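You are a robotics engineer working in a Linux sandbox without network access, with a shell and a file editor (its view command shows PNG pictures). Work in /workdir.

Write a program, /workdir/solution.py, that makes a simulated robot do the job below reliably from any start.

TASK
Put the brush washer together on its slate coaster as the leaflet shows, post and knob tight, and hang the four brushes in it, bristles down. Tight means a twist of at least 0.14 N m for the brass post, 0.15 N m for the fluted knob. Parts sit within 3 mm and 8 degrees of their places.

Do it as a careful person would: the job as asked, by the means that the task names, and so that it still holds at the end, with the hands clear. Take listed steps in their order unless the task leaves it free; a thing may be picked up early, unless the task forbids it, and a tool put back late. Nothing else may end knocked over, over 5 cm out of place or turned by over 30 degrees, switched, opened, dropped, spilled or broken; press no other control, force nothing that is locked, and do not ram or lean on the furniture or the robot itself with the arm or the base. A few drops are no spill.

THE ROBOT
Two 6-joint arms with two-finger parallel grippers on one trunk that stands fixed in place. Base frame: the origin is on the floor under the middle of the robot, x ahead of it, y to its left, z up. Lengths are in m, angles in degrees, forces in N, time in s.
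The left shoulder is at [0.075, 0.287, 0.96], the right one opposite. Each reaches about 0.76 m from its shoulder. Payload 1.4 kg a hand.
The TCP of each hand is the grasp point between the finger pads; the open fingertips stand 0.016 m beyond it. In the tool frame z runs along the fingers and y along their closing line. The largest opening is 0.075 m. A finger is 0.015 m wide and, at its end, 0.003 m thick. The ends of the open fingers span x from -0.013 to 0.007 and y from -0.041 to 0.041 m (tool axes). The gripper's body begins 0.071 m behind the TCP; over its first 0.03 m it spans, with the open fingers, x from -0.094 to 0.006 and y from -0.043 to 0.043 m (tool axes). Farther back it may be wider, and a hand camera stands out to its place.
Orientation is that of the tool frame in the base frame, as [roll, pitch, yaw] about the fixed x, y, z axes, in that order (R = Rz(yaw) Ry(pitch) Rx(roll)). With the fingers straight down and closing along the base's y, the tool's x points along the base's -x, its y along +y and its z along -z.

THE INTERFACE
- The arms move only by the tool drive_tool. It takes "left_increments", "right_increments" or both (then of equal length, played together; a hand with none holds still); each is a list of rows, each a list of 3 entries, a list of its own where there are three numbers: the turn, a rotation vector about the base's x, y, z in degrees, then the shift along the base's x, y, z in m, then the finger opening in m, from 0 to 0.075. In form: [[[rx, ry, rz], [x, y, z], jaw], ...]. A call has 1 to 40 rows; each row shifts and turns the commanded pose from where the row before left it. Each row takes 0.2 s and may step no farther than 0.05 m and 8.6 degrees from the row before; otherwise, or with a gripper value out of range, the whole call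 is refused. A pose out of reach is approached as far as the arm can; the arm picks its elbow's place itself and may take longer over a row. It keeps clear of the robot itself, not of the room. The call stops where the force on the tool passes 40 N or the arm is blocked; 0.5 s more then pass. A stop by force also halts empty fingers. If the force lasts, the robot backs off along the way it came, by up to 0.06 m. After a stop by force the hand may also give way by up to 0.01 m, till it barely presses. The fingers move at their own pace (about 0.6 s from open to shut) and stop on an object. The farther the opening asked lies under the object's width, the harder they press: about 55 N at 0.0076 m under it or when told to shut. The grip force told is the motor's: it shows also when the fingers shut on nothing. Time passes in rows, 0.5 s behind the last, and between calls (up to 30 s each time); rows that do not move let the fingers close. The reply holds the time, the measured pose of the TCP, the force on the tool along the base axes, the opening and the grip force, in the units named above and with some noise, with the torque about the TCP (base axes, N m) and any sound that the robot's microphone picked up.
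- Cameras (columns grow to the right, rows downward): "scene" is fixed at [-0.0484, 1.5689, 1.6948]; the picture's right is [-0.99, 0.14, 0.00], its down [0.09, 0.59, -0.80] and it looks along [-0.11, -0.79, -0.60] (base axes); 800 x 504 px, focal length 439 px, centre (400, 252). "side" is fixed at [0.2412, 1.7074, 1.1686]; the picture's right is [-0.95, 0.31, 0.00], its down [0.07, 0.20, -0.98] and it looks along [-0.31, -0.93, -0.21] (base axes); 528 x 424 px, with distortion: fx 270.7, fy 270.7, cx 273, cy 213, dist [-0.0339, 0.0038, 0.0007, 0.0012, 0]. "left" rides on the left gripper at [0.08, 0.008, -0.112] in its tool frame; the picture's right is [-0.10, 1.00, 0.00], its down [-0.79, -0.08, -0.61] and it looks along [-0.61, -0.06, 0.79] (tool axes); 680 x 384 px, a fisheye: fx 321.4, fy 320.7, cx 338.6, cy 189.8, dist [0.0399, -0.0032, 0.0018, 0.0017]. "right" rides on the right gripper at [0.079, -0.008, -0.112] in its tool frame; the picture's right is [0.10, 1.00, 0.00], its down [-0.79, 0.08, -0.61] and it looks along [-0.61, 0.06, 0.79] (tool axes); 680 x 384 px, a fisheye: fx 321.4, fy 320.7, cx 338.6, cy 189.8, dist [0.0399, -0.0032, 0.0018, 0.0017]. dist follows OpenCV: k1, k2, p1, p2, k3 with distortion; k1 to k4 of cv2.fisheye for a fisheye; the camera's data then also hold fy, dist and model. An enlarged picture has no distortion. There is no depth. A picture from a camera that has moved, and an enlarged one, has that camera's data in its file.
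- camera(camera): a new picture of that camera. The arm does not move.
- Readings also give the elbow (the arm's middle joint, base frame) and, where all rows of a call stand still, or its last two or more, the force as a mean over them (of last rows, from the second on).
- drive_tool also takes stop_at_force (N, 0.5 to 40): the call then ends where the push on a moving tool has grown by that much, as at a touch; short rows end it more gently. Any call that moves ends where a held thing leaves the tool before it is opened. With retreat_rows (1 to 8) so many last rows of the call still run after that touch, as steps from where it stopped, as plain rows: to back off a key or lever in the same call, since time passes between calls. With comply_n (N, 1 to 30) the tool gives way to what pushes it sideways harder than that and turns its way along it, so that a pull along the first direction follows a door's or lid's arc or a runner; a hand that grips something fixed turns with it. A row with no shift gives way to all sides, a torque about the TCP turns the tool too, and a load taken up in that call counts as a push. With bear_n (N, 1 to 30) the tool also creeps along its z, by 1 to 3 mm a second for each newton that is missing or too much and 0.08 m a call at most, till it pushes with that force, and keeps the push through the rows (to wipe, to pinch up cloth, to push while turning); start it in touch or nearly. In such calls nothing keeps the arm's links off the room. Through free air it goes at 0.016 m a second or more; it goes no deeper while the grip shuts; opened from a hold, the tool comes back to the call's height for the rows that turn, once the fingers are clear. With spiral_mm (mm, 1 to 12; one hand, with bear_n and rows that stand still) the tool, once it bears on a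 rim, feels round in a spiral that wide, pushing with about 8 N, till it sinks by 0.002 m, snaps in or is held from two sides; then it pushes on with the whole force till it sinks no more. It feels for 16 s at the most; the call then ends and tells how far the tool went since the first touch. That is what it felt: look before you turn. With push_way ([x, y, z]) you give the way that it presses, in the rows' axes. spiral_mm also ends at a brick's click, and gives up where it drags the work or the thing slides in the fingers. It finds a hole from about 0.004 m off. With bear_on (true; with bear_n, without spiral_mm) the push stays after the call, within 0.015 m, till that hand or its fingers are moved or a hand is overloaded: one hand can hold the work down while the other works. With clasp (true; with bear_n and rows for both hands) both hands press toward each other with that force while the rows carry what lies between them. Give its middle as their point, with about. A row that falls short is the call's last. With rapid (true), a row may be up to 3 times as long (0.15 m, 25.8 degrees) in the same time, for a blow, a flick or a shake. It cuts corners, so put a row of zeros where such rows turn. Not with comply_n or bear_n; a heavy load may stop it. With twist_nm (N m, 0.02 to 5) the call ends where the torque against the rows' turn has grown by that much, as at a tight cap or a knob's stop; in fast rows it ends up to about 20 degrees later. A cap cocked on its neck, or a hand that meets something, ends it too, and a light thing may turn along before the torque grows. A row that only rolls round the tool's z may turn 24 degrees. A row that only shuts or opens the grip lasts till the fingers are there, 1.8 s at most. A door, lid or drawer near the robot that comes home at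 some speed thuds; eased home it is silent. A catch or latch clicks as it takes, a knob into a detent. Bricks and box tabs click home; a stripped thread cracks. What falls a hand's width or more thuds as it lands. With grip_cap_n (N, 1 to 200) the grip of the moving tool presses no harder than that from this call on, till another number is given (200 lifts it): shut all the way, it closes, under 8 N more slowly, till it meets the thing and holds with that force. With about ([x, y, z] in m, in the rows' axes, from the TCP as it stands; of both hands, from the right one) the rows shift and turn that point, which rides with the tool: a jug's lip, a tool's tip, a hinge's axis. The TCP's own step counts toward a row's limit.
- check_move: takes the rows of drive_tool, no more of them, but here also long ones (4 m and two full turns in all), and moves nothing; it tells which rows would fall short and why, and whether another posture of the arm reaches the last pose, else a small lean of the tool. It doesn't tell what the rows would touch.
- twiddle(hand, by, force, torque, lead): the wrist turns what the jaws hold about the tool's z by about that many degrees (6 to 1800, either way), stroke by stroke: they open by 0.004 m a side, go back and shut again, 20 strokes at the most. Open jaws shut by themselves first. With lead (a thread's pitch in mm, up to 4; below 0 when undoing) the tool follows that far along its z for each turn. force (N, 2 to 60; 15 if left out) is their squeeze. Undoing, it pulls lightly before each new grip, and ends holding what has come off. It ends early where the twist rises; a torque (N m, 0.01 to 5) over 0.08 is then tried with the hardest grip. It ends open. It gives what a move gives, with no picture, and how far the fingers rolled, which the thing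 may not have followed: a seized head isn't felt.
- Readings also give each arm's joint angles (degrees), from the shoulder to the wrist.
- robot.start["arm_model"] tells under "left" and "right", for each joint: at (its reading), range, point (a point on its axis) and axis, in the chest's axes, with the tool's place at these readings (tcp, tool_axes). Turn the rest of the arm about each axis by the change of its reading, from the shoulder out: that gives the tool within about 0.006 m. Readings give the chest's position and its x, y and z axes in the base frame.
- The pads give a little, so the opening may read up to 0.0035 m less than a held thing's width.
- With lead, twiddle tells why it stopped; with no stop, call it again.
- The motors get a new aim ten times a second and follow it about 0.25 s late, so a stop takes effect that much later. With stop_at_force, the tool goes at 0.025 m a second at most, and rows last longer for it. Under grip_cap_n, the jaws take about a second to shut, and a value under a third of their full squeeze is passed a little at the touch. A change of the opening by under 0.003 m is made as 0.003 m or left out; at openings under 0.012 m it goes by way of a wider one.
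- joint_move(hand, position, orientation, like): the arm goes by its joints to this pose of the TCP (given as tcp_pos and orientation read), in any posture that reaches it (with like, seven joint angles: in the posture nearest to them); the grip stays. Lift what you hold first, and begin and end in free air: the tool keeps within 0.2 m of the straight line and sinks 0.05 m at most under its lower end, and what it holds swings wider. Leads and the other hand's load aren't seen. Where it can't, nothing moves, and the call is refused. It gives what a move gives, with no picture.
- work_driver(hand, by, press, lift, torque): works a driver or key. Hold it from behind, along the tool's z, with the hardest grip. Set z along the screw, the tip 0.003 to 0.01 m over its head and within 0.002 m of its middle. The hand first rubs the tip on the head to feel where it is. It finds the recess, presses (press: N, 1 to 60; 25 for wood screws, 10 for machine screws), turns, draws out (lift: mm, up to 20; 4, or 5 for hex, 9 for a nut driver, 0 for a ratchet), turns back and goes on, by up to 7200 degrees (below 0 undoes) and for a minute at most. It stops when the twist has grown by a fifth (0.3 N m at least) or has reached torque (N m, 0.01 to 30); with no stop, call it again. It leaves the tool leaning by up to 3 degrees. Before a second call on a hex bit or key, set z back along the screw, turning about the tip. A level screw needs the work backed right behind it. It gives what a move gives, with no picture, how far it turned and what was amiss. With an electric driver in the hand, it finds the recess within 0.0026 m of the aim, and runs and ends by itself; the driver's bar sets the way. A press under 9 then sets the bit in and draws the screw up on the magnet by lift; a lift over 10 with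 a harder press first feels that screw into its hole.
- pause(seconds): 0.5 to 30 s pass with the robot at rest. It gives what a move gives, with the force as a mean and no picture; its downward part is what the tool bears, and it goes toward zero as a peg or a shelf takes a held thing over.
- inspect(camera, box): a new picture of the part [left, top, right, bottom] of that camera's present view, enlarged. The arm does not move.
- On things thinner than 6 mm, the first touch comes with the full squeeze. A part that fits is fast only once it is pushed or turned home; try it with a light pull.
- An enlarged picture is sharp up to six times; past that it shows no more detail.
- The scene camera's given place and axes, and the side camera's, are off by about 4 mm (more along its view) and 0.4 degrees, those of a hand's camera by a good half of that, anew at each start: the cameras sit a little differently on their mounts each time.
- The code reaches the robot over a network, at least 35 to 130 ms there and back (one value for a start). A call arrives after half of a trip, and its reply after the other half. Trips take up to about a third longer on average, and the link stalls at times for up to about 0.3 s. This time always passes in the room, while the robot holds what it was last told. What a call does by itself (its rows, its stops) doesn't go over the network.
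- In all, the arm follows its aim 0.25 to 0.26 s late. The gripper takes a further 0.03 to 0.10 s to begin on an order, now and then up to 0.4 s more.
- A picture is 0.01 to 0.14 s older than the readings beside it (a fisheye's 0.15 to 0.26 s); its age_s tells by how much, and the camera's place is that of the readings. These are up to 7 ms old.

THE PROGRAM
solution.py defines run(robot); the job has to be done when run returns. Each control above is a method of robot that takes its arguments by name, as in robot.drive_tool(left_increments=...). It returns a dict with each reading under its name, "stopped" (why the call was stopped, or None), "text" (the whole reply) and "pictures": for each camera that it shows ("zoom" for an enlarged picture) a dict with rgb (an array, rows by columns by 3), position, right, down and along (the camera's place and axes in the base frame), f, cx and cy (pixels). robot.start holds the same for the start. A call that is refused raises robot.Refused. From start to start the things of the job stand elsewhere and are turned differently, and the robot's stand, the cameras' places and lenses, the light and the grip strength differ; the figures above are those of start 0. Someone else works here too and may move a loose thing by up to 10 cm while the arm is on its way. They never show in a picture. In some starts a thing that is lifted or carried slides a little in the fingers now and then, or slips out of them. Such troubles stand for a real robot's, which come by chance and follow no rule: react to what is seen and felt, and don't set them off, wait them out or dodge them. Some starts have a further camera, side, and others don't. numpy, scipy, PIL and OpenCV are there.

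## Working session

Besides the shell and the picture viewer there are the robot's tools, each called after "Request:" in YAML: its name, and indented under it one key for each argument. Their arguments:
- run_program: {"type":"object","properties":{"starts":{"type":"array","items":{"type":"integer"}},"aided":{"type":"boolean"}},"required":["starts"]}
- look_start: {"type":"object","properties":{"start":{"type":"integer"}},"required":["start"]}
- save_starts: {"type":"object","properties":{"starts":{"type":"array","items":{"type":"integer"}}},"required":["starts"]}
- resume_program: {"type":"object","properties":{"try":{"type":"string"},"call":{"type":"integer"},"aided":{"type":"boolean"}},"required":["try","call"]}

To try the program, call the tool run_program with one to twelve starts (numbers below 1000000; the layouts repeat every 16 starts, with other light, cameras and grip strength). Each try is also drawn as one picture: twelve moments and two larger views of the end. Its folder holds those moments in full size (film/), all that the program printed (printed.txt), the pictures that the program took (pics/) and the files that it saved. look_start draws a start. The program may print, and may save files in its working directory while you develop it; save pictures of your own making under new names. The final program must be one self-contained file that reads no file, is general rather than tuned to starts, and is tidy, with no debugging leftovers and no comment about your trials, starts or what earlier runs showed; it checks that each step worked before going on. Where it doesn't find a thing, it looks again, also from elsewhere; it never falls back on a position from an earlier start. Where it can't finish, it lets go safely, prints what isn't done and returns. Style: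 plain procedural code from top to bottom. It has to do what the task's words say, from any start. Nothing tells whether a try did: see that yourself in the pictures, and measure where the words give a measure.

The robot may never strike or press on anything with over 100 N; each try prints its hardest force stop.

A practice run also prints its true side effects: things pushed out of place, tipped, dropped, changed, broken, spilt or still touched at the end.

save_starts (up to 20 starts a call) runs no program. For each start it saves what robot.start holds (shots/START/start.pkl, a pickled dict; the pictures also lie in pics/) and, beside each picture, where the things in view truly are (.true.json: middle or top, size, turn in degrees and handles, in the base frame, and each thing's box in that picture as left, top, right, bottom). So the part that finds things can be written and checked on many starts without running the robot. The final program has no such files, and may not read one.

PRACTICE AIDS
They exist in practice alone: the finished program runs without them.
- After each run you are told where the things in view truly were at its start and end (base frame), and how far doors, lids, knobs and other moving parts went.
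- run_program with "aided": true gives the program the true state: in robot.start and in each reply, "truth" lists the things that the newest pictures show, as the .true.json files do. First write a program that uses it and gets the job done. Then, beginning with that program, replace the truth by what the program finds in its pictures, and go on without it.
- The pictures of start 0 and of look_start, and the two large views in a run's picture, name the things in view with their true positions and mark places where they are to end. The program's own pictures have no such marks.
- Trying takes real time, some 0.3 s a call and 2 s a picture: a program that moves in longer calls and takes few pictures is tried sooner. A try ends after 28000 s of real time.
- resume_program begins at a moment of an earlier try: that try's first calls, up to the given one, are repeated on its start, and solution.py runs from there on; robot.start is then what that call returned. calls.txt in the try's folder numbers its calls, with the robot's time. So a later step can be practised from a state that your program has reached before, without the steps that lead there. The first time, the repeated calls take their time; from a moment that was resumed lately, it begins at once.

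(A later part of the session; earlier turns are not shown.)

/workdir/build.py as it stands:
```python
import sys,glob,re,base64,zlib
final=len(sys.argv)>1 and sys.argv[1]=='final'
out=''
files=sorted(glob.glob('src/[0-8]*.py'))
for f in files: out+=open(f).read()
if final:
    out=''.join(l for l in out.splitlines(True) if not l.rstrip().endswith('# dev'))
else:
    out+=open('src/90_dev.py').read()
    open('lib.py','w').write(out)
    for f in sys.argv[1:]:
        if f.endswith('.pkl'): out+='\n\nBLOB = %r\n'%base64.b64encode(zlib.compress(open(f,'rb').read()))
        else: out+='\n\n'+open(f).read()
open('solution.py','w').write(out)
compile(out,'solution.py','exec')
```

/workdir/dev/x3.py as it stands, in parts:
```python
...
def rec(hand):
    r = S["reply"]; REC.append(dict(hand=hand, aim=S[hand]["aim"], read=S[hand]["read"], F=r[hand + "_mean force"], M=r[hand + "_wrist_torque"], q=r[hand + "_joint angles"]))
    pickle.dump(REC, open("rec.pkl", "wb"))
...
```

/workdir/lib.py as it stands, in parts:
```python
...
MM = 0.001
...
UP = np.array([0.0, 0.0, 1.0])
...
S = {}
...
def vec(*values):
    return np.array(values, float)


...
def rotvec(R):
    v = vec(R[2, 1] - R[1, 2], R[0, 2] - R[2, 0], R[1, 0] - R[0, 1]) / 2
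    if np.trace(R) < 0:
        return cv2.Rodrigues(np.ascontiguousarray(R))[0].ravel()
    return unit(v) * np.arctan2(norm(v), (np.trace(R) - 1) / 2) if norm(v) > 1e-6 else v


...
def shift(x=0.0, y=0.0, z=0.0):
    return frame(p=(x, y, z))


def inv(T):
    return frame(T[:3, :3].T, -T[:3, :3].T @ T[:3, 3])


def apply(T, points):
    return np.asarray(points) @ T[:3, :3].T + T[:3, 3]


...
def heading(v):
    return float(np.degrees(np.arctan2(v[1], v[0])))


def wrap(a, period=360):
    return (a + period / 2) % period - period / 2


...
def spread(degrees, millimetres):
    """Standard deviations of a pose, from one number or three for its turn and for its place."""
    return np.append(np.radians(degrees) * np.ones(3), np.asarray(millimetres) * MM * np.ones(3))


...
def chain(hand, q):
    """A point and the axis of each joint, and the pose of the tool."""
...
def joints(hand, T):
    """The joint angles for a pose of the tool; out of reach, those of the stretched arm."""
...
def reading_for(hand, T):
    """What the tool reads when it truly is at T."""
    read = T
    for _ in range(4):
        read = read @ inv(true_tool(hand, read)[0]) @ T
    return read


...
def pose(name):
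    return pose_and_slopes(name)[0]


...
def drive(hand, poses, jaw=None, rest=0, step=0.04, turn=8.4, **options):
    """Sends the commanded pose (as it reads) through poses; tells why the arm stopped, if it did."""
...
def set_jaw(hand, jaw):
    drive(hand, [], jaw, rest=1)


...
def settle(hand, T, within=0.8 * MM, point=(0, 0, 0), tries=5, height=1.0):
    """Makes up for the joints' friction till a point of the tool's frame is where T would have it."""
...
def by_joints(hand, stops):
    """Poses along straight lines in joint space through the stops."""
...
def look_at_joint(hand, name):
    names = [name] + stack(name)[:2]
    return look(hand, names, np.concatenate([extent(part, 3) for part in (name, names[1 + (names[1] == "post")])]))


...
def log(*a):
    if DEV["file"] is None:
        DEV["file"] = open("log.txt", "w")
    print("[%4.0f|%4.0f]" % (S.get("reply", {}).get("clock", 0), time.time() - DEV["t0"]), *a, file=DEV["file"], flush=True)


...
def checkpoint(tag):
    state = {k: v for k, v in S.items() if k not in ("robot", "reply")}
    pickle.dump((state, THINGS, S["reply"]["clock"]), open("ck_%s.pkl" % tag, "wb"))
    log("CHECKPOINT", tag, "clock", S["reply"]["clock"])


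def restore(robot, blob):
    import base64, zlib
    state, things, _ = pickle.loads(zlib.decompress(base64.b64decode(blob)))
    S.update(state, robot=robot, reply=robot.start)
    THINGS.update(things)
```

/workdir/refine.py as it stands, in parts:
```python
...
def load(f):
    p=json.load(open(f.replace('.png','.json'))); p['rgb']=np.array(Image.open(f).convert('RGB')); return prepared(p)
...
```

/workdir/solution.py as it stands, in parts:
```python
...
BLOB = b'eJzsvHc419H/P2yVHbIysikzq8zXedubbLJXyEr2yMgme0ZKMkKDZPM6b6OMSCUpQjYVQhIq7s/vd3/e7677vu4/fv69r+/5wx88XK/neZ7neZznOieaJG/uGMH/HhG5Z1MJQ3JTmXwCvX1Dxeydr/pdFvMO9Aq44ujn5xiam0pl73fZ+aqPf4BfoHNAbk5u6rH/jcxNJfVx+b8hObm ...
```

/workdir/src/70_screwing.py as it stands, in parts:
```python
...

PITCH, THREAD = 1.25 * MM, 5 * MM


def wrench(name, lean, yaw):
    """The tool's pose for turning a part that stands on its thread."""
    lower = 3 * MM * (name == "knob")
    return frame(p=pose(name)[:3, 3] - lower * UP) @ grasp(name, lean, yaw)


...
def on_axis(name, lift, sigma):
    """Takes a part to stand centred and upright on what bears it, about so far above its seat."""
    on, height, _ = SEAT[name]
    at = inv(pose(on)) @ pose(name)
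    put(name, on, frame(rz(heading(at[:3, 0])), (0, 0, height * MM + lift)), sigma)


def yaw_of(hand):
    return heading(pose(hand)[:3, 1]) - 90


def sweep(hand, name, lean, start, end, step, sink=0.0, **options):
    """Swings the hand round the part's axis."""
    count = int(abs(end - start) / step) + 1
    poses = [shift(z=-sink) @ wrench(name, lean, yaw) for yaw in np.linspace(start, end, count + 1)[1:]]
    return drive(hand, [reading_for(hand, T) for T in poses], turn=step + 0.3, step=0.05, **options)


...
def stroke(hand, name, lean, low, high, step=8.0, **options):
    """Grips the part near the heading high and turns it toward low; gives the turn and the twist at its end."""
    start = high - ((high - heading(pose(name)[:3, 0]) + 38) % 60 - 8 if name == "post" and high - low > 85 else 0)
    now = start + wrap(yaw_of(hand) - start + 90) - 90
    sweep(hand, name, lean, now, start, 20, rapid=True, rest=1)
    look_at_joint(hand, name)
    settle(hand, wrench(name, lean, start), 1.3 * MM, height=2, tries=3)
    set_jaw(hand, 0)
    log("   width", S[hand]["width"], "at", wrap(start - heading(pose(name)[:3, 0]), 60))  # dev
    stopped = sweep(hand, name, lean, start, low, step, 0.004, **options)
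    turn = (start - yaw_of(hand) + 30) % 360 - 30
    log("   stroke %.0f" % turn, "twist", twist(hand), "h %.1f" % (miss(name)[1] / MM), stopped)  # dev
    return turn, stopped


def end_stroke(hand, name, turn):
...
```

```bash
cd /workdir && cat > t.py <<'E'
from lib import *
R=pickle.load(open('runs/014_start4/rec.pkl','rb'))
for r in R[:9]+R[9:30:2]+R[10:14:2]:
    h=r['hand']; q=joints(h,r['read']); qa=joints(h,r['aim'])
    p,a,T=chain(h,q)
    F=np.array(r['F']);M=np.array(r['M'])
    tau=np.array([a[j]@(np.cross(T[:3,3]-p[j],F)+M) for j in range(6)])
    dq=np.radians(qa-q)
    print(h,'dq',np.degrees(dq),'tau',tau,'K',np.round(-tau/dq), 'F',F)
E
python3 t.py; ./lg 010_start4 | tail -40 | cut -c1-200; ./lg 011_start4 | tail -30 | cut -c1-200
```

```text
right dq [ 0.21  0.24 -0.23 -0.07  0.15  0.1 ] tau [-0.13 -0.27 -0.09 -0.11  0.03 -0.07] K [ 36.  65. -23. -89. -10.  36.] F [-0.02 -0.56  0.72]
right dq [ 0.25  0.54 -0.11 -0.27  0.31  0.15] tau [-0.2  -0.84  0.02 -0.24 -0.03 -0.04] K [ 45.  89.  11. -51.   6.  15.] F [-1.17 -2.07  2.67]
right dq [ 0.28  0.61 -0.01  0.27  0.32  0.1 ] tau [-0.12 -0.88  0.05 -0.27 -0.03 -0.01] K [ 26.  83. 305.  58.   6.   6.] F [-1.52 -2.    2.76]
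right dq [ 0.21  0.89 -0.05  0.67  0.23  0.08] tau [-0.1  -1.17 -0.36 -0.45 -0.05 -0.02] K [  27.   76. -433.   38.   12.   13.] F [-0.96 -1.41  3.26]
right dq [ 0.2   0.85 -0.02  1.58  0.22  0.09] tau [ 0.15 -1.58 -0.07 -0.54 -0.17 -0.  ] K [ -43.  107. -158.   20.   45.    3.] F [-2.83 -2.5   4.81]
right dq [0.16 0.97 0.08 2.14 0.16 0.06] tau [-0.05 -1.63 -0.16 -0.59 -0.1   0.01] K [ 18.  97. 118.  16.  37.  -6.] F [-2.37 -2.65  4.85]
right dq [0.22 1.1  0.4  2.32 0.29 0.08] tau [-0.03 -1.93 -0.56 -0.76 -0.08 -0.  ] K [  8. 101.  82.  19.  15.   3.] F [-1.83 -1.93  5.34]
right dq [0.15 1.24 0.33 3.06 0.31 0.09] tau [-0.15 -2.18 -0.47 -0.85 -0.11  0.04] K [ 59. 101.  83.  16.  21. -27.] F [-2.23 -2.89  6.18]
right dq [ 0.02  1.3   0.29  3.9   0.11 -0.15] tau [-0.24 -2.36 -0.35 -0.91 -0.14 -0.  ] K [709. 104.  67.  13.  72.  -0.] F [-2.6  -3.77  6.91]
left dq [-0.16  0.42 -0.77  0.92 -0.92 -0.98] tau [ 0.55  0.28  1.33  0.8  -0.28  0.17] K [196. -39.  99. -50. -18.  10.] F [-3.96  1.22  0.3 ]
left dq [-0.37  0.45 -0.74  0.73 -1.34 -0.81] tau [ 0.39 -0.09  0.8   0.54 -0.27  0.16] K [ 61.  12.  63. -43. -11.  11.] F [-3.15  1.02  1.  ]
left dq [-0.21  0.46 -0.85  0.81 -1.36 -0.55] tau [ 0.46  0.23  1.09  0.69 -0.13  0.13] K [123. -28.  74. -49.  -6.  13.] F [-3.28  0.93  0.34]
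left dq [-0.18  0.37 -0.76  0.47 -1.65 -0.59] tau [ 0.83  0.42  1.71  1.06 -0.31  0.2 ] K [ 266.  -65.  129. -129.  -11.   19.] F [-5.13  1.2   0.27]
left dq [-0.11  0.27 -0.62  0.14 -1.6  -0.24] tau [ 0.61  0.43  1.3   0.73 -0.12  0.12] K [ 319.  -92.  121. -293.   -4.   27.] F [-3.74  0.7  -0.34]
left dq [ 0.02  0.54 -1.2   0.81 -1.62 -0.72] tau [0.08 0.08 0.33 0.2  0.1  0.06] K [-296.   -8.   16.  -14.    4.    5.] F [-1.03  0.2   0.03]
left dq [ 0.04  0.56 -1.27  0.73 -1.6  -0.34] tau [ 0.39  0.05  0.44  0.28 -0.02  0.06] K [-619.   -5.   20.  -22.   -1.   10.] F [-1.76 -0.11  0.19]
left dq [-0.07  0.39 -1.05  0.6  -1.94 -0.46] tau [ 0.64  0.45  1.49  0.96 -0.16  0.2 ] K [533. -67.  81. -91.  -5.  26.] F [-4.26  1.06  0.05]
left dq [-0.01  0.16 -0.77  0.32 -1.88 -0.43] tau [ 0.61  0.91  1.74  0.94 -0.02  0.17] K [2510. -330.  129. -169.   -1.   23.] F [-4.06  1.   -1.32]
left dq [ 0.12  0.12 -0.9   0.51 -1.85 -0.42] tau [ 0.89  0.54  1.85  1.21 -0.09  0.22] K [-419. -262.  118. -136.   -3.   31.] F [-5.53  1.22  0.12]
left dq [ 0.17  0.09 -0.9   0.38 -1.87 -0.29] tau [ 0.82  0.45  1.56  1.05 -0.14  0.23] K [-284. -284.   99. -160.   -4.   46.] F [-4.75  0.83  0.19]
right dq [ 0.08  1.38  0.44  4.79  0.28 -0.1 ] tau [-0.06 -0.16 -0.03 -0.12 -0.01 -0.03] K [ 45.   7.   4.   1.   1. -19.] F [-0.18 -0.46  0.22]
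right dq [ 0.08  1.38  0.44  4.79  0.28 -0.1 ] tau [-0.06  0.03  0.06 -0.04  0.   -0.03] K [ 40.  -1.  -8.   0.  -1. -18.] F [-0.13 -0.35 -0.28]
[ 229| 253] part 4 tool [-0.72 -1.33 0.32] yaw 82 lag [-1.14 0.71 -4.02] -0.8 F [3.4, -3.2, 3.5] M [-0.03, 0.19, 0.13] w 0.016 None []
[ 230| 255] part 6 tool [-0.85 -1.14 0.4 ] yaw 74 lag [-0.93 0.71 -4.19] -1.1 F [1.8, -1.1, 2.2] M [0.0, 0.19, 0.12] w 0.016 None []
[ 231| 257] part 8 tool [-1.22 -0.56 0.47] yaw 66 lag [-0.26 1.14 -4.32] -1.2 F [1.8, -1.0, 3.8] M [0.01, 0.23, 0.13] w 0.016 None []
[ 232| 259] part 10 tool [-1.2 -0.86 0.45] yaw 59 lag [-0.54 1.2 -4.32] -1.1 F [1.3, -1.7, 3.3] M [0.0, 0.17, 0.12] w 0.016 None []
[ 233| 261] part 12 tool [-0.72 -1.15 0.2 ] yaw 50 lag [-1.13 0.27 -4.07] -0.6 F [0.9, -2.1, -0.2] M [-0.03, -0.06, 0.09] w 0.016 None []
[ 234| 264] part 14 tool [-1.22 -0.53 0.35] yaw 43 lag [-0.34 1.05 -4.29] -1.1 F [-1.2, 1.0, 1.7] M [-0.01, 0.1, 0.17] w 0.016 None []
[ 235| 266] part 16 tool [-1.38 -0.29 0.2 ] yaw 35 lag [-0.25 0.82 -4.17] -0.4 F [-1.7, 2.2, 0.2] M [0.0, 0.02, 0.15] w 0.016 None []
[ 236| 268] part 18 tool [-1.12 -0.61 0.26] yaw 27 lag [-0.44 0.77 -4.29] -1.0 F [-7.7, 3.2, 1.5] M [-0.01, 0.01, 0.19] w 0.016 None []
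[ 237| 270] part 20 tool [-1.29 -0.98 0.5 ] yaw 20 lag [-0.83 0.88 -4.57] -1.1 F [3.6, -2.9, 1.2] M [0.06, 0.14, 0.21] w 0.016 None []
[ 238| 272] part 22 tool [-1.46 -0.39 0.12] yaw 12 lag [-0.3 1.14 -4.19] -0.9 F [-6.6, 3.2, -0.4] M [0.01, 0.0, 0.2] w 0.016 None []
[ 239| 274] part 24 tool [-2.05 -0.04 0.22] yaw 4 lag [ 0.05 1.72 -4.34] -1.1 F [-0.3, -0.4, 1.6] M [0.08, 0.11, 0.14] w 0.016 None []
[ 240| 276] part 26 tool [-2.54 0.74 -0.31] yaw -4 lag [ 0.81 2.32 -3.82] -0.8 F [-6.5, 5.0, 1.1] M [-0.03, 0.09, 0.16] w 0.016 None []
[ 241| 278] part 28 tool [-2.5 0.83 -0.04] yaw -12 lag [ 0.89 2.3 -4.11] -0.8 F [-3.6, 3.2, 0.6] M [0.02, 0.04, 0.1] w 0.016 None []
[ 242| 279] part 30 tool [-1.99 0.71 0.1 ] yaw -16 lag [ 0.72 1.53 -4.26] -0.8 F [-0.3, -1.1, 4.3] M [0.13, 0.11, 0.2] w 0.016 None []
[ 243| 280] open tool [-1.57 2.72 -2.11] yaw -16 lag [ 2.52 1.43 -1.96] -0.4 F [-1.8, 0.5, -0.1] M [0.0, -0.01, 0.06] w 0.029 None []
[ 243| 282] post (0.000, (0.000), 0.148) 134.853
[ 246| 284] back tool [-0.84 1.52 1.34] yaw 105 lag [ 1.33 0.53 -0.97] 0.2 F [-0.9, 1.9, -0.2] M [-0.06, -0.02, -0.05] w 0.029 None []
[ 248| 289] shut tool [0.4 0.82 0.49] yaw 105 lag [ 1.66 0.06 -1.13] 0.1 F [-1.5, 0.9, 0.7] M [-0.03, 0.0, -0.04] w 0.016 None []
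[ 248| 289] CHECKPOINT t4 clock 247.6
[ 249| 290] part 0 tool [0.36 0.33 0.61] yaw 98 lag [-0.39 -0.24 -4.07] -1.2 F [-1.4, 0.6, 2.6] M [0.0, 0.08, 0.19] w 0.016 None []
[ 250| 292] part 2 tool [1.08 0.08 1.05] yaw 90 lag [-0.6 -0.8 -4.51] -0.9 F [2.1, -2.8, 3.2] M [0.04, 0.09, 0.15] w 0.016 None []
[ 251| 294] part 4 tool [-0.36 0.71 0.59] yaw 82 lag [ 0.11 0.68 -4.11] -0.5 F [0.8, -0.2, 1.1] M [0.03, 0.02, 0.13] w 0.016 None []
[ 252| 296] part 6 tool [0.75 0.14 1.17] yaw 74 lag [-0.24 -0.21 -4.78] -1.1 F [4.6, -2.4, 3.2] M [-0.03, 0.33, 0.1] w 0.016 None []
[ 253| 298] part 8 tool [0.63 0.01 0.88] yaw 67 lag [-0.52 0.22 -4.41] -1.3 F [0.4, -0.6, 2.2] M [-0.02, 0.06, 0.12] w 0.016 None []
[ 254| 300] part 10 tool [-0.46 0.68 0.57] yaw 59 lag [ 0.17 1.07 -4.2 ] -0.9 F [-1.9, 1.5, 1.3] M [0.0, 0.07, 0.07] w 0.016 None []
[ 255| 301] part 12 tool [ 1.1 -0.3 0.89] yaw 51 lag [-0.65 -0.27 -4.56] -1.2 F [-2.9, 2.4, 2.1] M [-0.04, -0.04, 0.18] w 0.016 None []
[ 256| 303] part 14 tool [ 1.15 -0.68 0.67] yaw 44 lag [-0.97 -0.22 -4.38] -1.5 F [-6.1, 4.4, 0.9] M [-0.05, -0.1, 0.12] w 0.016 None []
[ 256| 305] part 16 tool [ 0.93 -1.23 0.86] yaw 35 lag [-1.27 -0.19 -4.65] -0.8 F [1.4, -2.6, 0.7] M [0.0, 0.0, 0.16] w 0.016 None []
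[ 258| 306] part 18 tool [ 0.53 -0.43 0.69] yaw 27 lag [-0.47 0.4 -4.48] -0.8 F [-0.5, 0.7, 0.9] M [-0.04, -0.04, 0.1] w 0.016 None []
[ 258| 308] part 20 tool [ 0.66 -0.75 0.83] yaw 20 lag [-0.74 0.35 -4.65] -1.2 F [1.3, 0.0, 3.5] M [-0.04, 0.02, 0.12] w 0.016 None []
[ 259| 310] part 22 tool [-0.2 -0.82 0.66] yaw 12 lag [-0.6 1.03 -4.57] -1.0 F [-1.8, 1.5, 0.6] M [-0.06, 0.02, 0.12] w 0.016 None []
[ 260| 312] part 24 tool [-0.58 0.51 0.26] yaw 4 lag [ 0.87 1.41 -4.22] -0.9 F [-5.2, 5.0, 0.3] M [-0.06, 0.03, 0.17] w 0.016 None []
[ 261| 314] part 26 tool [-0. -0.65 0.63] yaw -4 lag [-0.16 0.89 -4.6 ] -0.8 F [-2.9, 1.7, 0.7] M [0.01, -0.01, 0.1] w 0.016 None []
[ 262| 316] part 28 tool [-1.05 -0.19 0.92] yaw -12 lag [ 0.53 1.84 -4.99] -1.1 F [0.4, 0.1, 1.4] M [0.05, 0.15, 0.1] w 0.016 None []
[ 263| 317] part 30 tool [ 0.58 -1. 0.55] yaw -16 lag [-0.39 0.25 -4.54] -0.8 F [-5.5, 3.8, 0.5] M [-0.04, 0.01, 0.11] w 0.016 None []
[ 264| 318] open tool [-0.39 -1.15 0.72] yaw -16 lag [-0.39 1.15 -4.74] -0.3 F [-0.3, -0.2, 0.8] M [0.01, -0.04, 0.09] w 0.029 None []
[ 264| 320] post (9.275e-05, (0.000), 0.111) 15.227
[ 267| 322] back tool [-1.03 1.83 1.6 ] yaw 105 lag [ 1.87 0.76 -1.4 ] 0.0 F [-2.5, 1.6, -0.1] M [-0.06, 0.0, -0.02] w 0.029 None []
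[ 270| 328] shut tool [0.47 0.52 0.21] yaw 105 lag [ 3.52 0.09 -1.25] -0.1 F [-0.9, 0.7, -0.2] M [-0.02, -0.09, -0.03] w 0.016 None []
[ 270| 328] CHECKPOINT t5 clock 269.7
[ 302| 260] turn [-4. -3. -1.] lag [ -5. -1. -22.] dq6 -0.9 F [-6. 3. 10.] M [0.46, -0.2, 0.21] [(-58.0, 2), (-180.0, 2), (-44.0, 0)] rel 122.0 
[ 304| 262] turn [-4. -4. -1.] lag [ -6. -2. -22.] dq6 -1.3 F [-6. 3. 11.] M [0.48, -0.27, 0.3] [(-60.0, 2), (179.0, 2), (-44.0, 0)] rel 121.0 
[ 305| 265] turn [-4. -3. -1.] lag [ -5. -3. -22.] dq6 -1.5 F [-6. 4. 9.] M [0.38, -0.27, 0.28] [(-63.0, 2), (177.0, 2), (-44.0, 0)] rel 120.0 
[ 306| 267] turn [-5. -2. -0.] lag [ -5. -3. -22.] dq6 -1.6 F [-6. 3. 10.] M [0.5, -0.22, 0.27] [(-67.0, 3), (173.0, 3), (-44.0, 0)] rel 120.0 
[ 307| 269] stopped left None True [ -8.18 1.2 -32.9 ] clock: 307.2
left_tcp_pos: [0.382, 0.046, 0.848]
left_orientation: [-176.2, 24.4, 121.4]
left_ft_force: [-0.6, -1.0, 16.0]
left_mean force: [-1.36, -0.2, 17.0]
left_wrist_torque: [0.74, -0.21, 0.31]
left_gripper_width: 0.014
left_grasp_force: 59.0
left_joint angles: [35.2, 25.8, 0.0, 104.1, 29.0
[ 311| 275] stopped left None True [ -4.35 12.42 -33. ] clock: 310.6
left_tcp_pos: [0.381, 0.045, 0.840]
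left_orientation: [-175.4, 27.7, 120.9]
left_ft_force: [-8.1, 5.8, 32.9]
left_mean force: [-8.03, 4.45, 33.57]
left_wrist_torque: [0.86, -0.33, 0.31]
left_gripper_width: 0.015
left_grasp_force: 59.2
left_joint angles: [34.5, 24.8, 0.0, 108.6, 22.9
[ 311| 275] press 34 [ -8. -2. -10.] lag [0. 0. 0.] dq6 0.0 F [-8. 4. 34.] M [0.86, -0.33, 0.31] [(-67.0, 2), (174.0, 2), (-44.0, 0)] rel 119.0 
[ 312| 278] turn [ -9. -1. -11.] lag [ 1. -0. 1.] dq6 -1.0 F [-10. 6. 32.] M [0.76, -0.32, 0.43] [(-68.0, 2), (174.0, 2), (-44.0, 0)] rel 118.0 
[ 313| 280] turn [ -9. -1. -11.] lag [ 1. -0. 1.] dq6 -1.4 F [-10. 6. 31.] M [0.72, -0.39, 0.5] [(-71.0, 1), (173.0, 1), (-44.0, 0)] rel 116.0 
[ 314| 282] turn [ -9. -0. -11.] lag [ 1. -0. 2.] dq6 -2.1 F [-11. 6. 30.] M [0.67, -0.4, 0.59] [(-73.0, 2), (173.0, 2), (-44.0, 0)] rel 114.0 
[ 315| 285] turn [ -9. 1. -11.] lag [ 1. -1. 2.] dq6 -2.2 F [-11. 7. 29.] M [0.59, -0.5, 0.59] [(-76.0, 2), (172.0, 2), (-44.0, 0)] rel 112.0 
[ 317| 288] turn [-10. 3. -12.] lag [ 2. -1. 4.] dq6 -2.0 F [-10. 6. 29.] M [0.51, -0.55, 0.41] [(-77.0, 1), (172.0, 1), (-44.0, 0)] rel 111.0 
[ 318| 290] turn [-11. 3. -12.] lag [ 2. -1. 4.] dq6 -2.2 F [-9. 6. 28.] M [0.35, -0.47, 0.47] [(-78.0, 1), (172.0, 1), (-44.0, 0)] rel 110.0 
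[ 319| 292] turn [-12. 4. -11.] lag [ 3. -1. 4.] dq6 -2.0 F [-7. 5. 28.] M [0.36, -0.55, 0.45] [(-78.0, 1), (171.0, 1), (-44.0, 0)] rel 111.0 
```

```bash
cd /workdir && tail -32 runs/011_start4/solution.py | cut -c1-260 | grep -v BLOB; ./lg 011_start4 | head -60 | cut -c1-200; echo; tail -22 runs/012_start4/solution.py | cut -c1-200| grep -v BLOB;  ./lg 012_start4 | cut -c1-200 | tail -30; ./lg 013_start4 | cut -c1-200 | tail
```

```text
    import base64, zlib
    state, things, _ = pickle.loads(zlib.decompress(base64.b64decode(blob)))
    S.update(state, robot=robot, reply=robot.start)
    THINGS.update(things)


def yaws():
    t = {w: [x for x in S["reply"]["truth"] if w in x["name"]] for w in ("brass", "pot", "coaster")}
    return [(v[0]["yaw"], v[0]["tilt"]) if v else None for v in t.values()]
def state(hand, tag):
    r = S["reply"]
    off = inv(seat("post")) @ pose(hand) @ inv(grasp("post", 20, 0))
    y = yaws()
    dq = joints(hand, S[hand]["aim"]) - joints(hand, S[hand]["read"])
    log(tag, np.round(off[:3, 3] / MM), "lag", np.round((S[hand]["aim"] - S[hand]["read"])[:3, 3] / MM), "dq6 %.1f" % dq[5], "F", np.round(r[hand + "_mean force"]), "M", r[hand + "_wrist_torque"], y, "rel", wrap(y[0][0] - y[1][0]) if y[0] and y[1] else None, r
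def run(robot):
    hand = "left"
    look_at_joint(hand, "post")
    axis = seat("post")[:3, 3]
    for press in (4, 12, 22, 34):
        for k in range(3):
            off = inv(seat("post")) @ pose(hand) @ inv(grasp("post", 20, 0))
            lag = (S[hand]["aim"] - S[hand]["read"])[2, 3]
            nudge(hand, vec(-off[0, 3] * 0, 0, -press * MM - lag) + (axis - pose("post")[:3, 3]) * [1, 1, 0], rest=2)
        state(hand, "press %d" % press)
        for k in range(7):
            nudge(hand, np.zeros(3), np.radians(vec(0, 0, -4)), axis, rest=2); state(hand, "   turn")
    print(S["reply"]["text"][:200], list(S["reply"]))


[ 274| 201] press 4 [-0. 1. -0.] lag [ 3. 0. -4.] dq6 -0.5 F [-1. 1. 2.] M [-0.04, 0.02, -0.01] [(-15.0, 0), (-139.0, 0), (-43.0, 0)] rel 124.0 
[ 275| 203] turn [ 1. 0. -0.] lag [ 3. -0. -4.] dq6 -0.8 F [ 3. -4. 3.] M [-0.01, 0.04, 0.09] [(-19.0, 0), (-142.0, 0), (-43.0, 0)] rel 123.0 
[ 276| 206] turn [ 1. 0. -0.] lag [ 3. -0. -4.] dq6 -1.0 F [ 0. -2. 3.] M [0.06, -0.08, 0.1] [(-23.0, 0), (-146.0, 0), (-43.0, 0)] rel 123.0 
[ 277| 209] turn [ 2. -0. 0.] lag [ 3. -1. -4.] dq6 -0.8 F [ 0. -2. 3.] M [0.09, -0.13, 0.15] [(-27.0, 1), (-150.0, 1), (-43.0, 0)] rel 123.0 
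[ 278| 211] turn [ 2. -0. -0.] lag [ 4. -1. -4.] dq6 -1.0 F [-2. -0. 3.] M [0.19, -0.05, 0.1] [(-31.0, 1), (-154.0, 1), (-43.0, 0)] rel 123.0 
[ 280| 214] turn [ 2. -0. 0.] lag [ 4. -2. -4.] dq6 -0.9 F [-1. -1. 4.] M [0.22, -0.09, 0.17] [(-35.0, 1), (-158.0, 1), (-44.0, 0)] rel 123.0 
[ 281| 216] turn [ 3. -0. 0.] lag [ 4. -2. -4.] dq6 -1.0 F [-2. 0. 2.] M [0.18, -0.06, 0.13] [(-39.0, 1), (-162.0, 1), (-44.0, 0)] rel 123.0 
[ 282| 219] turn [ 3. -0. 0.] lag [ 5. -3. -5.] dq6 -1.0 F [-5. 3. 3.] M [0.17, -0.08, 0.14] [(-43.0, 1), (-166.0, 1), (-44.0, 0)] rel 123.0 
[ 286| 227] press 12 [ 1. 1. -0.] lag [ 3. -5. -12.] dq6 -0.3 F [-3. 2. 6.] M [0.24, -0.01, 0.06] [(-43.0, 1), (-166.0, 1), (-44.0, 0)] rel 123.0 
[ 287| 229] turn [ 1. 0. -1.] lag [ 3. -6. -12.] dq6 -0.9 F [-1. -0. 7.] M [0.28, -0.06, 0.2] [(-46.0, 1), (-167.0, 1), (-44.0, 0)] rel 121.0 
[ 288| 232] turn [ 2. 1. -1.] lag [ 4. -7. -11.] dq6 -0.6 F [-1. -1. 7.] M [0.51, 0.02, 0.25] [(-49.0, 0), (-170.0, 0), (-44.0, 0)] rel 121.0 
[ 289| 234] turn [ 2. 1. -1.] lag [ 5. -7. -11.] dq6 -0.5 F [-4. 1. 6.] M [0.38, -0.05, 0.13] [(-53.0, 0), (-174.0, 0), (-44.0, 0)] rel 121.0 
[ 290| 237] turn [ 3. 1. -1.] lag [ 5. -8. -11.] dq6 -0.5 F [-4. 2. 8.] M [0.56, -0.01, 0.23] [(-56.0, 0), (-177.0, 0), (-44.0, 0)] rel 121.0 
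[ 291| 239] turn [ 2. -0. -1.] lag [ 4. -8. -11.] dq6 -0.6 F [-1. -1. 8.] M [0.6, 0.04, 0.2] [(-60.0, 1), (179.0, 1), (-44.0, 0)] rel 121.0 
[ 293| 241] turn [ 3. -1. -0.] lag [ 4. -9. -12.] dq6 -0.4 F [-2. 0. 8.] M [0.58, -0.07, 0.26] [(-61.0, 1), (179.0, 1), (-44.0, 0)] rel 120.0 
[ 294| 243] turn [ 2. -1. -0.] lag [ 4. -9. -11.] dq6 -0.3 F [-7. 3. 5.] M [0.57, -0.02, 0.13] [(-61.0, 2), (179.0, 2), (-44.0, 0)] rel 120.0 
[ 298| 250] press 22 [-3. -3. -2.] lag [ -5. -0. -22.] dq6 0.9 F [ 0. -0. 11.] M [0.56, -0.04, -0.09] [(-57.0, 1), (-178.0, 1), (-44.0, 0)] rel 121.0 
[ 299| 253] turn [-3. -3. -2.] lag [ -5. -1. -22.] dq6 1.3 F [-5. 3. 9.] M [0.47, -0.13, -0.09] [(-56.0, 1), (-178.0, 1), (-44.0, 0)] rel 122.0 
[ 300| 256] turn [-5. -3. -2.] lag [ -5. 0. -22.] dq6 0.9 F [-5. 4. 10.] M [0.46, -0.11, 0.02] [(-55.0, 1), (-177.0, 1), (-44.0, 0)] rel 122.0 
[ 301| 258] turn [-4. -4. -2.] lag [ -5. -1. -22.] dq6 -0.3 F [-6. 4. 9.] M [0.55, -0.11, 0.11] [(-55.0, 1), (-177.0, 1), (-44.0, 0)] rel 122.0 
[ 302| 260] turn [-4. -3. -1.] lag [ -5. -1. -22.] dq6 -0.9 F [-6. 3. 10.] M [0.46, -0.2, 0.21] [(-58.0, 2), (-180.0, 2), (-44.0, 0)] rel 122.0 
[ 304| 262] turn [-4. -4. -1.] lag [ -6. -2. -22.] dq6 -1.3 F [-6. 3. 11.] M [0.48, -0.27, 0.3] [(-60.0, 2), (179.0, 2), (-44.0, 0)] rel 121.0 
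[ 305| 265] turn [-4. -3. -1.] lag [ -5. -3. -22.] dq6 -1.5 F [-6. 4. 9.] M [0.38, -0.27, 0.28] [(-63.0, 2), (177.0, 2), (-44.0, 0)] rel 120.0 
[ 306| 267] turn [-5. -2. -0.] lag [ -5. -3. -22.] dq6 -1.6 F [-6. 3. 10.] M [0.5, -0.22, 0.27] [(-67.0, 3), (173.0, 3), (-44.0, 0)] rel 120.0 
[ 307| 269] stopped left None True [ -8.18 1.2 -32.9 ] clock: 307.2
left_tcp_pos: [0.382, 0.046, 0.848]
left_orientation: [-176.2, 24.4, 121.4]
left_ft_force: [-0.6, -1.0, 16.0]
left_mean force: [-1.36, -0.2, 17.0]
left_wrist_torque: [0.74, -0.21, 0.31]
left_gripper_width: 0.014
left_grasp_force: 59.0
left_joint angles: [35.2, 25.8, 0.0, 104.1, 29.0
[ 311| 275] stopped left None True [ -4.35 12.42 -33. ] clock: 310.6
left_tcp_pos: [0.381, 0.045, 0.840]
left_orientation: [-175.4, 27.7, 120.9]
left_ft_force: [-8.1, 5.8, 32.9]
left_mean force: [-8.03, 4.45, 33.57]
left_wrist_torque: [0.86, -0.33, 0.31]
left_gripper_width: 0.015
left_grasp_force: 59.2
left_joint angles: [34.5, 24.8, 0.0, 108.6, 22.9
[ 311| 275] press 34 [ -8. -2. -10.] lag [0. 0. 0.] dq6 0.0 F [-8. 4. 34.] M [0.86, -0.33, 0.31] [(-67.0, 2), (174.0, 2), (-44.0, 0)] rel 119.0 
[ 312| 278] turn [ -9. -1. -11.] lag [ 1. -0. 1.] dq6 -1.0 F [-10. 6. 32.] M [0.76, -0.32, 0.43] [(-68.0, 2), (174.0, 2), (-44.0, 0)] rel 118.0 
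[ 313| 280] turn [ -9. -1. -11.] lag [ 1. -0. 1.] dq6 -1.4 F [-10. 6. 31.] M [0.72, -0.39, 0.5] [(-71.0, 1), (173.0, 1), (-44.0, 0)] rel 116.0 
[ 314| 282] turn [ -9. -0. -11.] lag [ 1. -0. 2.] dq6 -2.1 F [-11. 6. 30.] M [0.67, -0.4, 0.59] [(-73.0, 2), (173.0, 2), (-44.0, 0)] rel 114.0 
[ 315| 285] turn [ -9. 1. -11.] lag [ 1. -1. 2.] dq6 -2.2 F [-11. 7. 29.] M [0.59, -0.5, 0.59] [(-76.0, 2), (172.0, 2), (-44.0, 0)] rel 112.0 
[ 317| 288] turn [-10. 3. -12.] lag [ 2. -1. 4.] dq6 -2.0 F [-10. 6. 29.] M [0.51, -0.55, 0.41] [(-77.0, 1), (172.0, 1), (-44.0, 0)] rel 111.0 
[ 318| 290] turn [-11. 3. -12.] lag [ 2. -1. 4.] dq6 -2.2 F [-9. 6. 28.] M [0.35, -0.47, 0.47] [(-78.0, 1), (172.0, 1), (-44.0, 0)] rel 110.0 
[ 319| 292] turn [-12. 4. -11.] lag [ 3. -1. 4.] dq6 -2.0 F [-7. 5. 28.] M [0.36, -0.55, 0.45] [(-78.0, 1), (171.0, 1), (-44.0, 0)] rel 111.0 

    hand = S["last"] = "left"; name = "post"
    set_jaw(hand, 0.031); S[hand]["holds"] = None
    on_axis("post", 0, spread([.1, .1, 3], [.1, .1, .5]))
    look_at_joint(hand, name)
    for off in (0, 15, 30):
        sweep(hand, name, 20, yaw_of(hand), yaw_of(hand) - 15 * (off > 0), 8)
        settle(hand, wrench(name, 20, yaw_of(hand)), 1.3 * MM, height=2, tries=3)
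        set_jaw(hand, 0); state(hand, "off %d" % off); set_jaw(hand, 0.031)
    leave_axis(hand)
    hand, lean, low, high, grip = plan_tightening(name)
    steady_pot(OTHER[hand], grip)
    approach_axis(hand, name, lean, high)
    checkpoint("held")
    turn, stopped = stroke(hand, name, lean, low, high, 2.5, twist_nm=0.15)
    state(hand, "stopped")
    for k in range(25):
        nudge(hand, np.zeros(3), np.radians(vec(0, 0, -3)), pose(name)[:3, 3], rest=2); state(hand, "   turn")
    for k in range(8):
        nudge(hand, np.zeros(3), np.radians(vec(0, 0, 3)), pose(name)[:3, 3], rest=2); state(hand, "   back")


[ 274| 8] off 0 yaw 15 lag [2. 2. 0.] dq6 -0.5 F [ 2. -2. 0.] M [0.1, 0.12, 0.03] ([(-15.0, 0), (-139.0, 0), (-43.0, 0)], 124.0) other [-0.02, -0.05, 0.0] [0. 0. 0.] 0.016
[ 277| 13] off 15 yaw 0 lag [1. 1. 2.] dq6 -0.4 F [-6. 4. 0.] M [-0.1, -0.02, 0.04] ([(-15.0, 0), (-138.0, 0), (-43.0, 0)], 123.0) other [-0.01, 0.02, 0.0] [-0. -1. 0.] 0.016
[ 281| 17] off 30 yaw -15 lag [2. 1. 1.] dq6 -0.3 F [-0. -1. 0.] M [-0.04, 0.02, 0.03] ([(-15.0, 0), (-138.0, 0), (-43.0, 0)], 123.0) other [-0.04, 0.0, 0.04] [-1. 0. -0.] 0.014
```

```bash
cd /workdir && python3 - <<'E'
import re
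s=open('src/70_screwing.py').read()
s=s.replace('''def sweep(hand, name, lean, start, end, step, sink=0.0, **options):
    """Swings the hand round the part's axis."""
    count = int(abs(end - start) / step) + 1
    poses = [shift(z=-sink) @ wrench(name, lean, yaw) for yaw in np.linspace(start, end, count + 1)[1:]]
    return drive(hand, [reading_for(hand, T) for T in poses], turn=step + 0.3, step=0.05, **options)
''','''def pressing(hand, T, push):
    """The command that makes the soft joints push straight down while the tool stays at T."""
    read = reading_for(hand, T)
    q = joints(hand, read)
    points, axes, nominal = chain(hand, q)
    torques = (np.cross(apply(nominal, 0.005 * UP) - points, -push * UP) * axes).sum(1)
    return chain(hand, q + GIVE * torques)[2] @ inv(nominal) @ read


def sweep(hand, name, lean, start, end, step, push=0.0, **options):
    """Swings the hand round the part's axis."""
    count = int(abs(end - start) / step) + 1
    poses = [pressing(hand, wrench(name, lean, yaw), push) for yaw in np.linspace(start, end, count + 1)[1:]]
    return drive(hand, poses, turn=step + 0.3, step=0.05, **options)
''')
s=s.replace("PITCH, THREAD = 1.25 * MM, 5 * MM\n","PITCH, THREAD = 1.25 * MM, 5 * MM\nGIVE = vec(0.72, 0.8, 0.9, 6.1, 6.1, 5.9)\n")
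s=s.replace("low, step, 0.004, **options)","low, step, 2.5, **options)")
open('src/70_screwing.py','w').write(s)
E
cat > dev/x3.py <<'E'
def yaws(word="brass"):
    t = {w: [x for x in S["reply"]["truth"] if w in x["name"]] for w in (word, "pot", "coaster")}
    y = [(v[0]["yaw"], v[0]["tilt"]) if v else None for v in t.values()]
    return y, wrap(y[0][0] - y[1][0]) if y[0] and y[1] else None
def state(hand, tag, T):
    r = S["reply"]
    log(tag, "yaw %.0f" % yaw_of(hand), "off", np.round(np.degrees(rotvec(pose(hand)[:3, :3] @ T[:3, :3].T)), 1), np.round((pose(hand) - T)[:3, 3] / MM, 1), "F", np.round(r[hand + "_ft_force"]), "M", r[hand + "_wrist_torque"], yaws(), S[hand]["width"])
def run(robot):
    restore(robot, BLOB)
    hand = S["last"] = "left"; name = "post"
    set_jaw(hand, 0.031); S[hand]["holds"] = None
    on_axis("post", 0, spread([.1, .1, 3], [.1, .1, .5]))
    look_at_joint(hand, name)
    for lean, push, start in ((20, 12, 45), (20, 22, -15), (40, 22, -15)):
        start = start + wrap(heading(pose(name)[:3, 0]) + 30 - start, 60)
        drive(hand, [reading_for(hand, T) for T in by_joints(hand, [pose(hand), wrench(name, lean, start)])], rest=1)
        look_at_joint(hand, name)
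        settle(hand, wrench(name, lean, start), 1.3 * MM, height=2, tries=3)
        set_jaw(hand, 0)
        T = wrench(name, lean, start)
        state(hand, "shut", T)
        for p in (push / 2, push):
            drive(hand, [pressing(hand, T, p)], step=0.01, turn=3, rest=1); state(hand, "push %d" % p, T)
        for k in range(5):
            sweep(hand, name, lean, start - 12 * k, start - 12 * k - 12, 6.1, push); T = wrench(name, lean, start - 12 * k - 12); state(hand, "  turn", T)
        drive(hand, [pressing(hand, T, 0)], step=0.01, turn=3, rest=1); state(hand, "eased", T)
        end_stroke(hand, name, 60); state(hand, "open", T)
        look_at_joint(hand, name)
    checkpoint("tight")
E
python3 build.py dev/x3.py runs/010_start4/ck_t5.pkl
```

```text
(no output)
```

Request:
resume_program:
  try: "010_start4"
  call: 250
  aided: true

```text
start 4: the program ran to its end; ended at 320 s after 43 calls; force stops 0; side effects: bw post is still touched; picture: runs/015_start4/film.png
truly, at the start (base frame, m): slate coaster middle [0.385, 0.06, 0.751], turned -43.0 degrees; steel rinsing pot middle [0.331, 0.241, 0.768], turned 101.0 degrees; sieve plate middle [0.472, 0.268, 0.76], turned 76.0 degrees; brush holder middle [0.361, 0.384, 0.751], turned 165.0 degrees; wash brush middle [0.554, -0.111, 0.76], turned -92.0 degrees; wash brush middle [0.552, -0.154, 0.76], turned -92.0 degrees; wash brush middle [0.55, -0.198, 0.76], turned -92.0 degrees; wash brush middle [0.548, -0.242, 0.76], turned -92.0 degrees; brass post middle [0.522, 0.371, 0.788], turned -130.0 degrees; fluted knob middle [0.601, -0.001, 0.749], turned 171.0 degrees; post block middle [0.522, 0.371, 0.752], turned -130.0 degrees; brush rest middle [0.551, -0.176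, 0.751], turned -2.0 degrees
truly, at the end (base frame, m): slate coaster middle [0.384, 0.059, 0.751], turned -44.0 degrees; steel rinsing pot middle [0.387, 0.059, 0.786], turned 56.0 degrees; sieve plate middle [0.387, 0.059, 0.782], turned 6.0 degrees; brush holder middle [0.361, 0.384, 0.751], turned 165.0 degrees; wash brush middle [0.554, -0.111, 0.76], turned -92.0 degrees; wash brush middle [0.552, -0.154, 0.76], turned -92.0 degrees; wash brush middle [0.55, -0.198, 0.76], turned -92.0 degrees; wash brush middle [0.548, -0.242, 0.76], turned -92.0 degrees; brass post middle [0.39, 0.059, 0.845], turned 168.0 degrees; fluted knob middle [0.601, -0.001, 0.749], turned 171.0 degrees; brush rest middle [0.551, -0.176, 0.751], turned -2.0 degrees; post block middle [0.515, 0.37, 0.752], turned -130.0 degrees; leaflet middle [0.717, 0.271, 0.873], turned -91.0 degrees
```

```bash
cd /workdir && ./lg 015_start4 "truth:" 230
```

```text
[ 271| 5] fit001 left x1.9 sur 9 post 0.92/411 d1.1mm 0.2deg | pot 0.94/667 d1.2mm 0.2deg | coaster 0.83/515 d1.2mm 0.0deg
[ 273| 8] fit002 left x2.0 sur 10 post 0.95/471 d0.5mm 0.3deg | pot 0.87/662 d0.4mm 0.2deg | coaster 0.84/512 d0.3mm 0.2deg
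[ 274| 10] shut yaw 45 off [-0.1 0.2 -0.1] [-0.7 -0.5 2.1] F [-1. 3. 0.] M [-0.12, -0.05, -0.05] ([(-15.0, 0), (-139.0, 0), (-43.0, 0)], 124.0) 0.014
[ 276| 12] push 6 yaw 45 off [-0.1 0.4 -0.1] [-1.5 -0.6 0.6] F [0. 0. 7.] M [-0.04, 0.04, -0.07] ([(-15.0, 0), (-139.0, 0), (-43.0, 0)], 124.0) 0.014
[ 277| 15] push 12 yaw 45 off [-0.1 0.8 -0.2] [-3.6 -0.9 -0.8] F [ 2. -1. 14.] M [0.05, 0.16, -0.09] ([(-15.0, 0), (-139.0, 0), (-43.0, 0)], 124.0) 0.014
[ 278| 17] turn yaw 35 off [0. 0.5 1.9] [-4. -0.6 -0.6] F [ 2. -1. 12.] M [0.08, 0.3, 0.31] ([(-25.0, 0), (-144.0, 0), (-43.0, 0)], 119.0) 0.014
[ 279| 19] turn yaw 23 off [0. 0.5 1.3] [-3.6 -0.9 -0.6] F [ 2. -2. 14.] M [0.24, 0.22, 0.19] ([(-37.0, 0), (-156.0, 0), (-43.0, 0)], 119.0) 0.014
[ 280| 20] turn yaw 11 off [0.3 0.5 1.8] [-2.9 -0.3 -0.7] F [-0. -0. 12.] M [-0.11, -0.07, 0.18] ([(-48.0, 0), (-167.0, 0), (-44.0, 0)], 119.0) 0.014
[ 281| 22] turn yaw -1 off [0.2 0.3 1.7] [-2.7 -0.1 -0.5] F [ 1. -2. 15.] M [0.22, 0.3, 0.25] ([(-61.0, 0), (-179.0, 0), (-44.0, 0)], 118.0) 0.014
[ 282| 24] turn yaw -13 off [0.3 0.1 1.9] [-3.1 -0.5 -0.6] F [ 3. -4. 12.] M [0.16, 0.47, 0.32] ([(-72.0, 0), (170.0, 0), (-44.0, 0)], 118.0) 0.014
[ 284| 27] eased yaw -14 off [ 0.2 -0.4 0.8] [-0.2 -0.3 2.2] F [ 0. -1. 0.] M [-0.02, -0.01, 0.06] ([(-74.0, 0), (168.0, 0), (-44.0, 0)], 118.0) 0.014
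[ 285| 29] open yaw -14 off [ 0.3 -0.4 0.5] [-0.1 -0.1 2.2] F [-0. 0. 1.] M [0.03, -0.05, 0.09] ([(-74.0, 0), (168.0, 0), (-44.0, 0)], 118.0) 0.030
[ 285| 31] fit003 left x2.0 sur 2 post 0.90/472 d0.3mm 0.1deg | pot 0.96/665 d0.5mm 0.1deg | coaster 0.84/505 d0.7mm 0.1deg
[ 287| 33] fit004 left x1.9 sur 4 post 0.90/471 d1.2mm 0.1deg | pot 0.95/670 d1.3mm 0.0deg | coaster 0.84/508 d1.3mm 0.1deg
[ 289| 36] shut yaw -13 off [-0. -0.3 0.1] [0.3 0. 0.3] F [-1. -0. 2.] M [-0.04, -0.07, 0.03] ([(-73.0, 0), (169.0, 0), (-44.0, 0)], 118.0) 0.014
[ 291| 39] push 11 yaw -13 off [ 0.2 0.5 -0.1] [-3. -0.1 -2.6] F [-1. 1. 10.] M [-0.18, -0.33, -0.01] ([(-73.0, 0), (169.0, 0), (-44.0, 0)], 118.0) 0.014
[ 293| 43] push 22 yaw -13 off [ 0.6 1.3 -0.3] [-7.8 -0. -6.7] F [ 4. -1. 23.] M [-0.1, -0.01, -0.16] ([(-73.0, 0), (169.0, 0), (-44.0, 0)], 118.0) 0.014
[ 294| 45] turn yaw -22 off [0.8 1.6 2.5] [-8.2 1.1 -6.8] F [ 0. -1. 21.] M [-0.15, -0.03, 0.46] ([(-82.0, 0), (163.0, 0), (-44.0, 0)], 115.0) 0.014
[ 295| 47] turn yaw -34 off [0.6 1.4 2.8] [-7.2 2.2 -6.9] F [-2. -0. 22.] M [-0.06, -0.16, 0.53] ([(-93.0, 0), (151.0, 0), (-44.0, 0)], 116.0) 0.014
[ 296| 49] turn yaw -46 off [0.9 1.3 2.6] [-7.3 2.3 -6.7] F [-1. 0. 22.] M [-0.21, 0.06, 0.42] ([(-105.0, 0), (140.0, 0), (-44.0, 0)], 115.0) 0.014
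[ 297| 51] turn yaw -58 off [0.6 1.4 2.5] [-6.8 2.5 -6.9] F [-0. -2. 22.] M [0.17, 0.02, 0.5] ([(-117.0, 0), (128.0, 0), (-44.0, 0)], 115.0) 0.014
[ 298| 53] turn yaw -70 off [0.6 1.2 2.6] [-6.6 2. -6.8] F [ 1. -2. 23.] M [0.1, -0.02, 0.56] ([(-129.0, 0), (117.0, 0), (-44.0, 0)], 114.0) 0.014
[ 301| 58] eased yaw -73 off [0.3 0.2 0.3] [-1.2 -1.8 0.4] F [-5. 5. -1.] M [-0.16, -0.09, -0.07] ([(-131.0, 0), (115.0, 0), (-44.0, 0)], 114.0) 0.014
[ 302| 60] open yaw -73 off [0.2 0.1 0.1] [-0.9 -2.2 0.8] F [-4. 2. -0.] M [0.01, -0.01, -0.05] ([(-131.0, 0), (115.0, 0), (-44.0, 0)], 114.0) 0.030
[ 302| 62] fit005 left x1.9 sur 9 post 0.94/475 d1.6mm 0.1deg | pot 0.91/674 d1.6mm 0.1deg | coaster 0.85/504 d0.8mm 0.0deg
[ 305| 66] fit006 left x1.9 sur 2 post 0.87/488 d0.3mm 0.1deg | pot 0.95/684 d0.5mm 0.1deg | coaster 0.81/317 d0.3mm 0.0deg
[ 307| 67] shut yaw -11 off [ 0.1 0.3 -0.2] [-0.3 -1. -0.5] F [ 2. -1. -1.] M [-0.01, 0.09, -0.03] ([(-132.0, 0), (115.0, 0), (-44.0, 0)], 113.0) 0.014
[ 309| 72] push 11 yaw -11 off [ 0. 1.4 -0.3] [-5.2 -1.2 -4.6] F [ 2. -1. 11.] M [0.19, 0.47, -0.04] ([(-131.0, 0), (115.0, 0), (-44.0, 0)], 114.0) 0.014
[ 310| 75] push 22 yaw -11 off [-0.1 1.5 -0.4] [-6.3 -0.7 -5.5] F [ 2. -0. 12.] M [0.21, 0.29, 0.05] ([(-131.0, 0), (115.0, 0), (-44.0, 0)], 114.0) 0.014
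[ 311| 77] turn yaw -22 off [-0.6 1.7 1.2] [-5.1 0.9 -5.3] F [ 3. -5. 12.] M [0.3, 0.19, 0.26] ([(-142.0, 1), (105.0, 1), (-44.0, 0)], 113.0) 0.014
[ 312| 79] turn yaw -33 off [-0.9 2.7 1.6] [-4. 2.6 -4.7] F [ 1. -5. 10.] M [0.3, -0.57, 0.47] ([(-153.0, 1), (93.0, 1), (-44.0, 0)], 114.0) 0.014
[ 313| 81] turn yaw -44 off [-1.8 4.3 2.7] [-1.9 3.8 -3.7] F [-2. -4. 15.] M [0.38, -0.49, 0.58] ([(-163.0, 3), (83.0, 3), (-44.0, 0)], 114.0) 0.014
[ 314| 84] turn yaw -56 off [-1.9 5.9 3.1] [-0.1 5.1 -2.3] F [-2. -0. 15.] M [0.34, -0.39, 0.28] ([(-175.0, 4), (72.0, 4), (-44.0, 0)], 113.0) 0.014
[ 315| 85] turn yaw -67 off [-1.8 7.8 3.6] [ 1.9 5.8 -1.1] F [-3. 1. 17.] M [0.42, -0.43, 0.43] ([(173.0, 6), (61.0, 6), (-44.0, 0)], 112.0) 0.014
[ 319| 92] eased yaw -67 off [-5.1 8.7 4.2] [15.4 -6. 6.4] F [-7. 9. 4.] M [0.43, 0.18, -0.04] ([(172.0, 11), (61.0, 11), (-44.0, 0)], 111.0) 0.014
[ 320| 95] open yaw -70 off [-9.6 3.6 1.6] [ 29.9 -26.4 19.3] F [-6. 4. 2.] M [0.15, 0.09, 0.14] ([(168.0, 3), (56.0, 3), (-44.0, 0)], 112.0) 0.030
[ 320| 97] fit007 left x2.0 sur 34 post 0.28/585 d4.2mm 0.7deg | pot 0.48/495 d3.5mm 0.9deg | coaster 0.46/2 d2.8mm 0.7deg
[ 320| 97] fit008 left x2.0 sur 34 post 0.28/585 d4.2mm 0.7deg | pot 0.48/495 d3.5mm 0.9deg
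[ 320| 98] fit009 left x2.0 sur 17 pot 0.38/508 d2.7mm 0.9deg
[ 320| 98] CHECKPOINT tight clock 320.1
```

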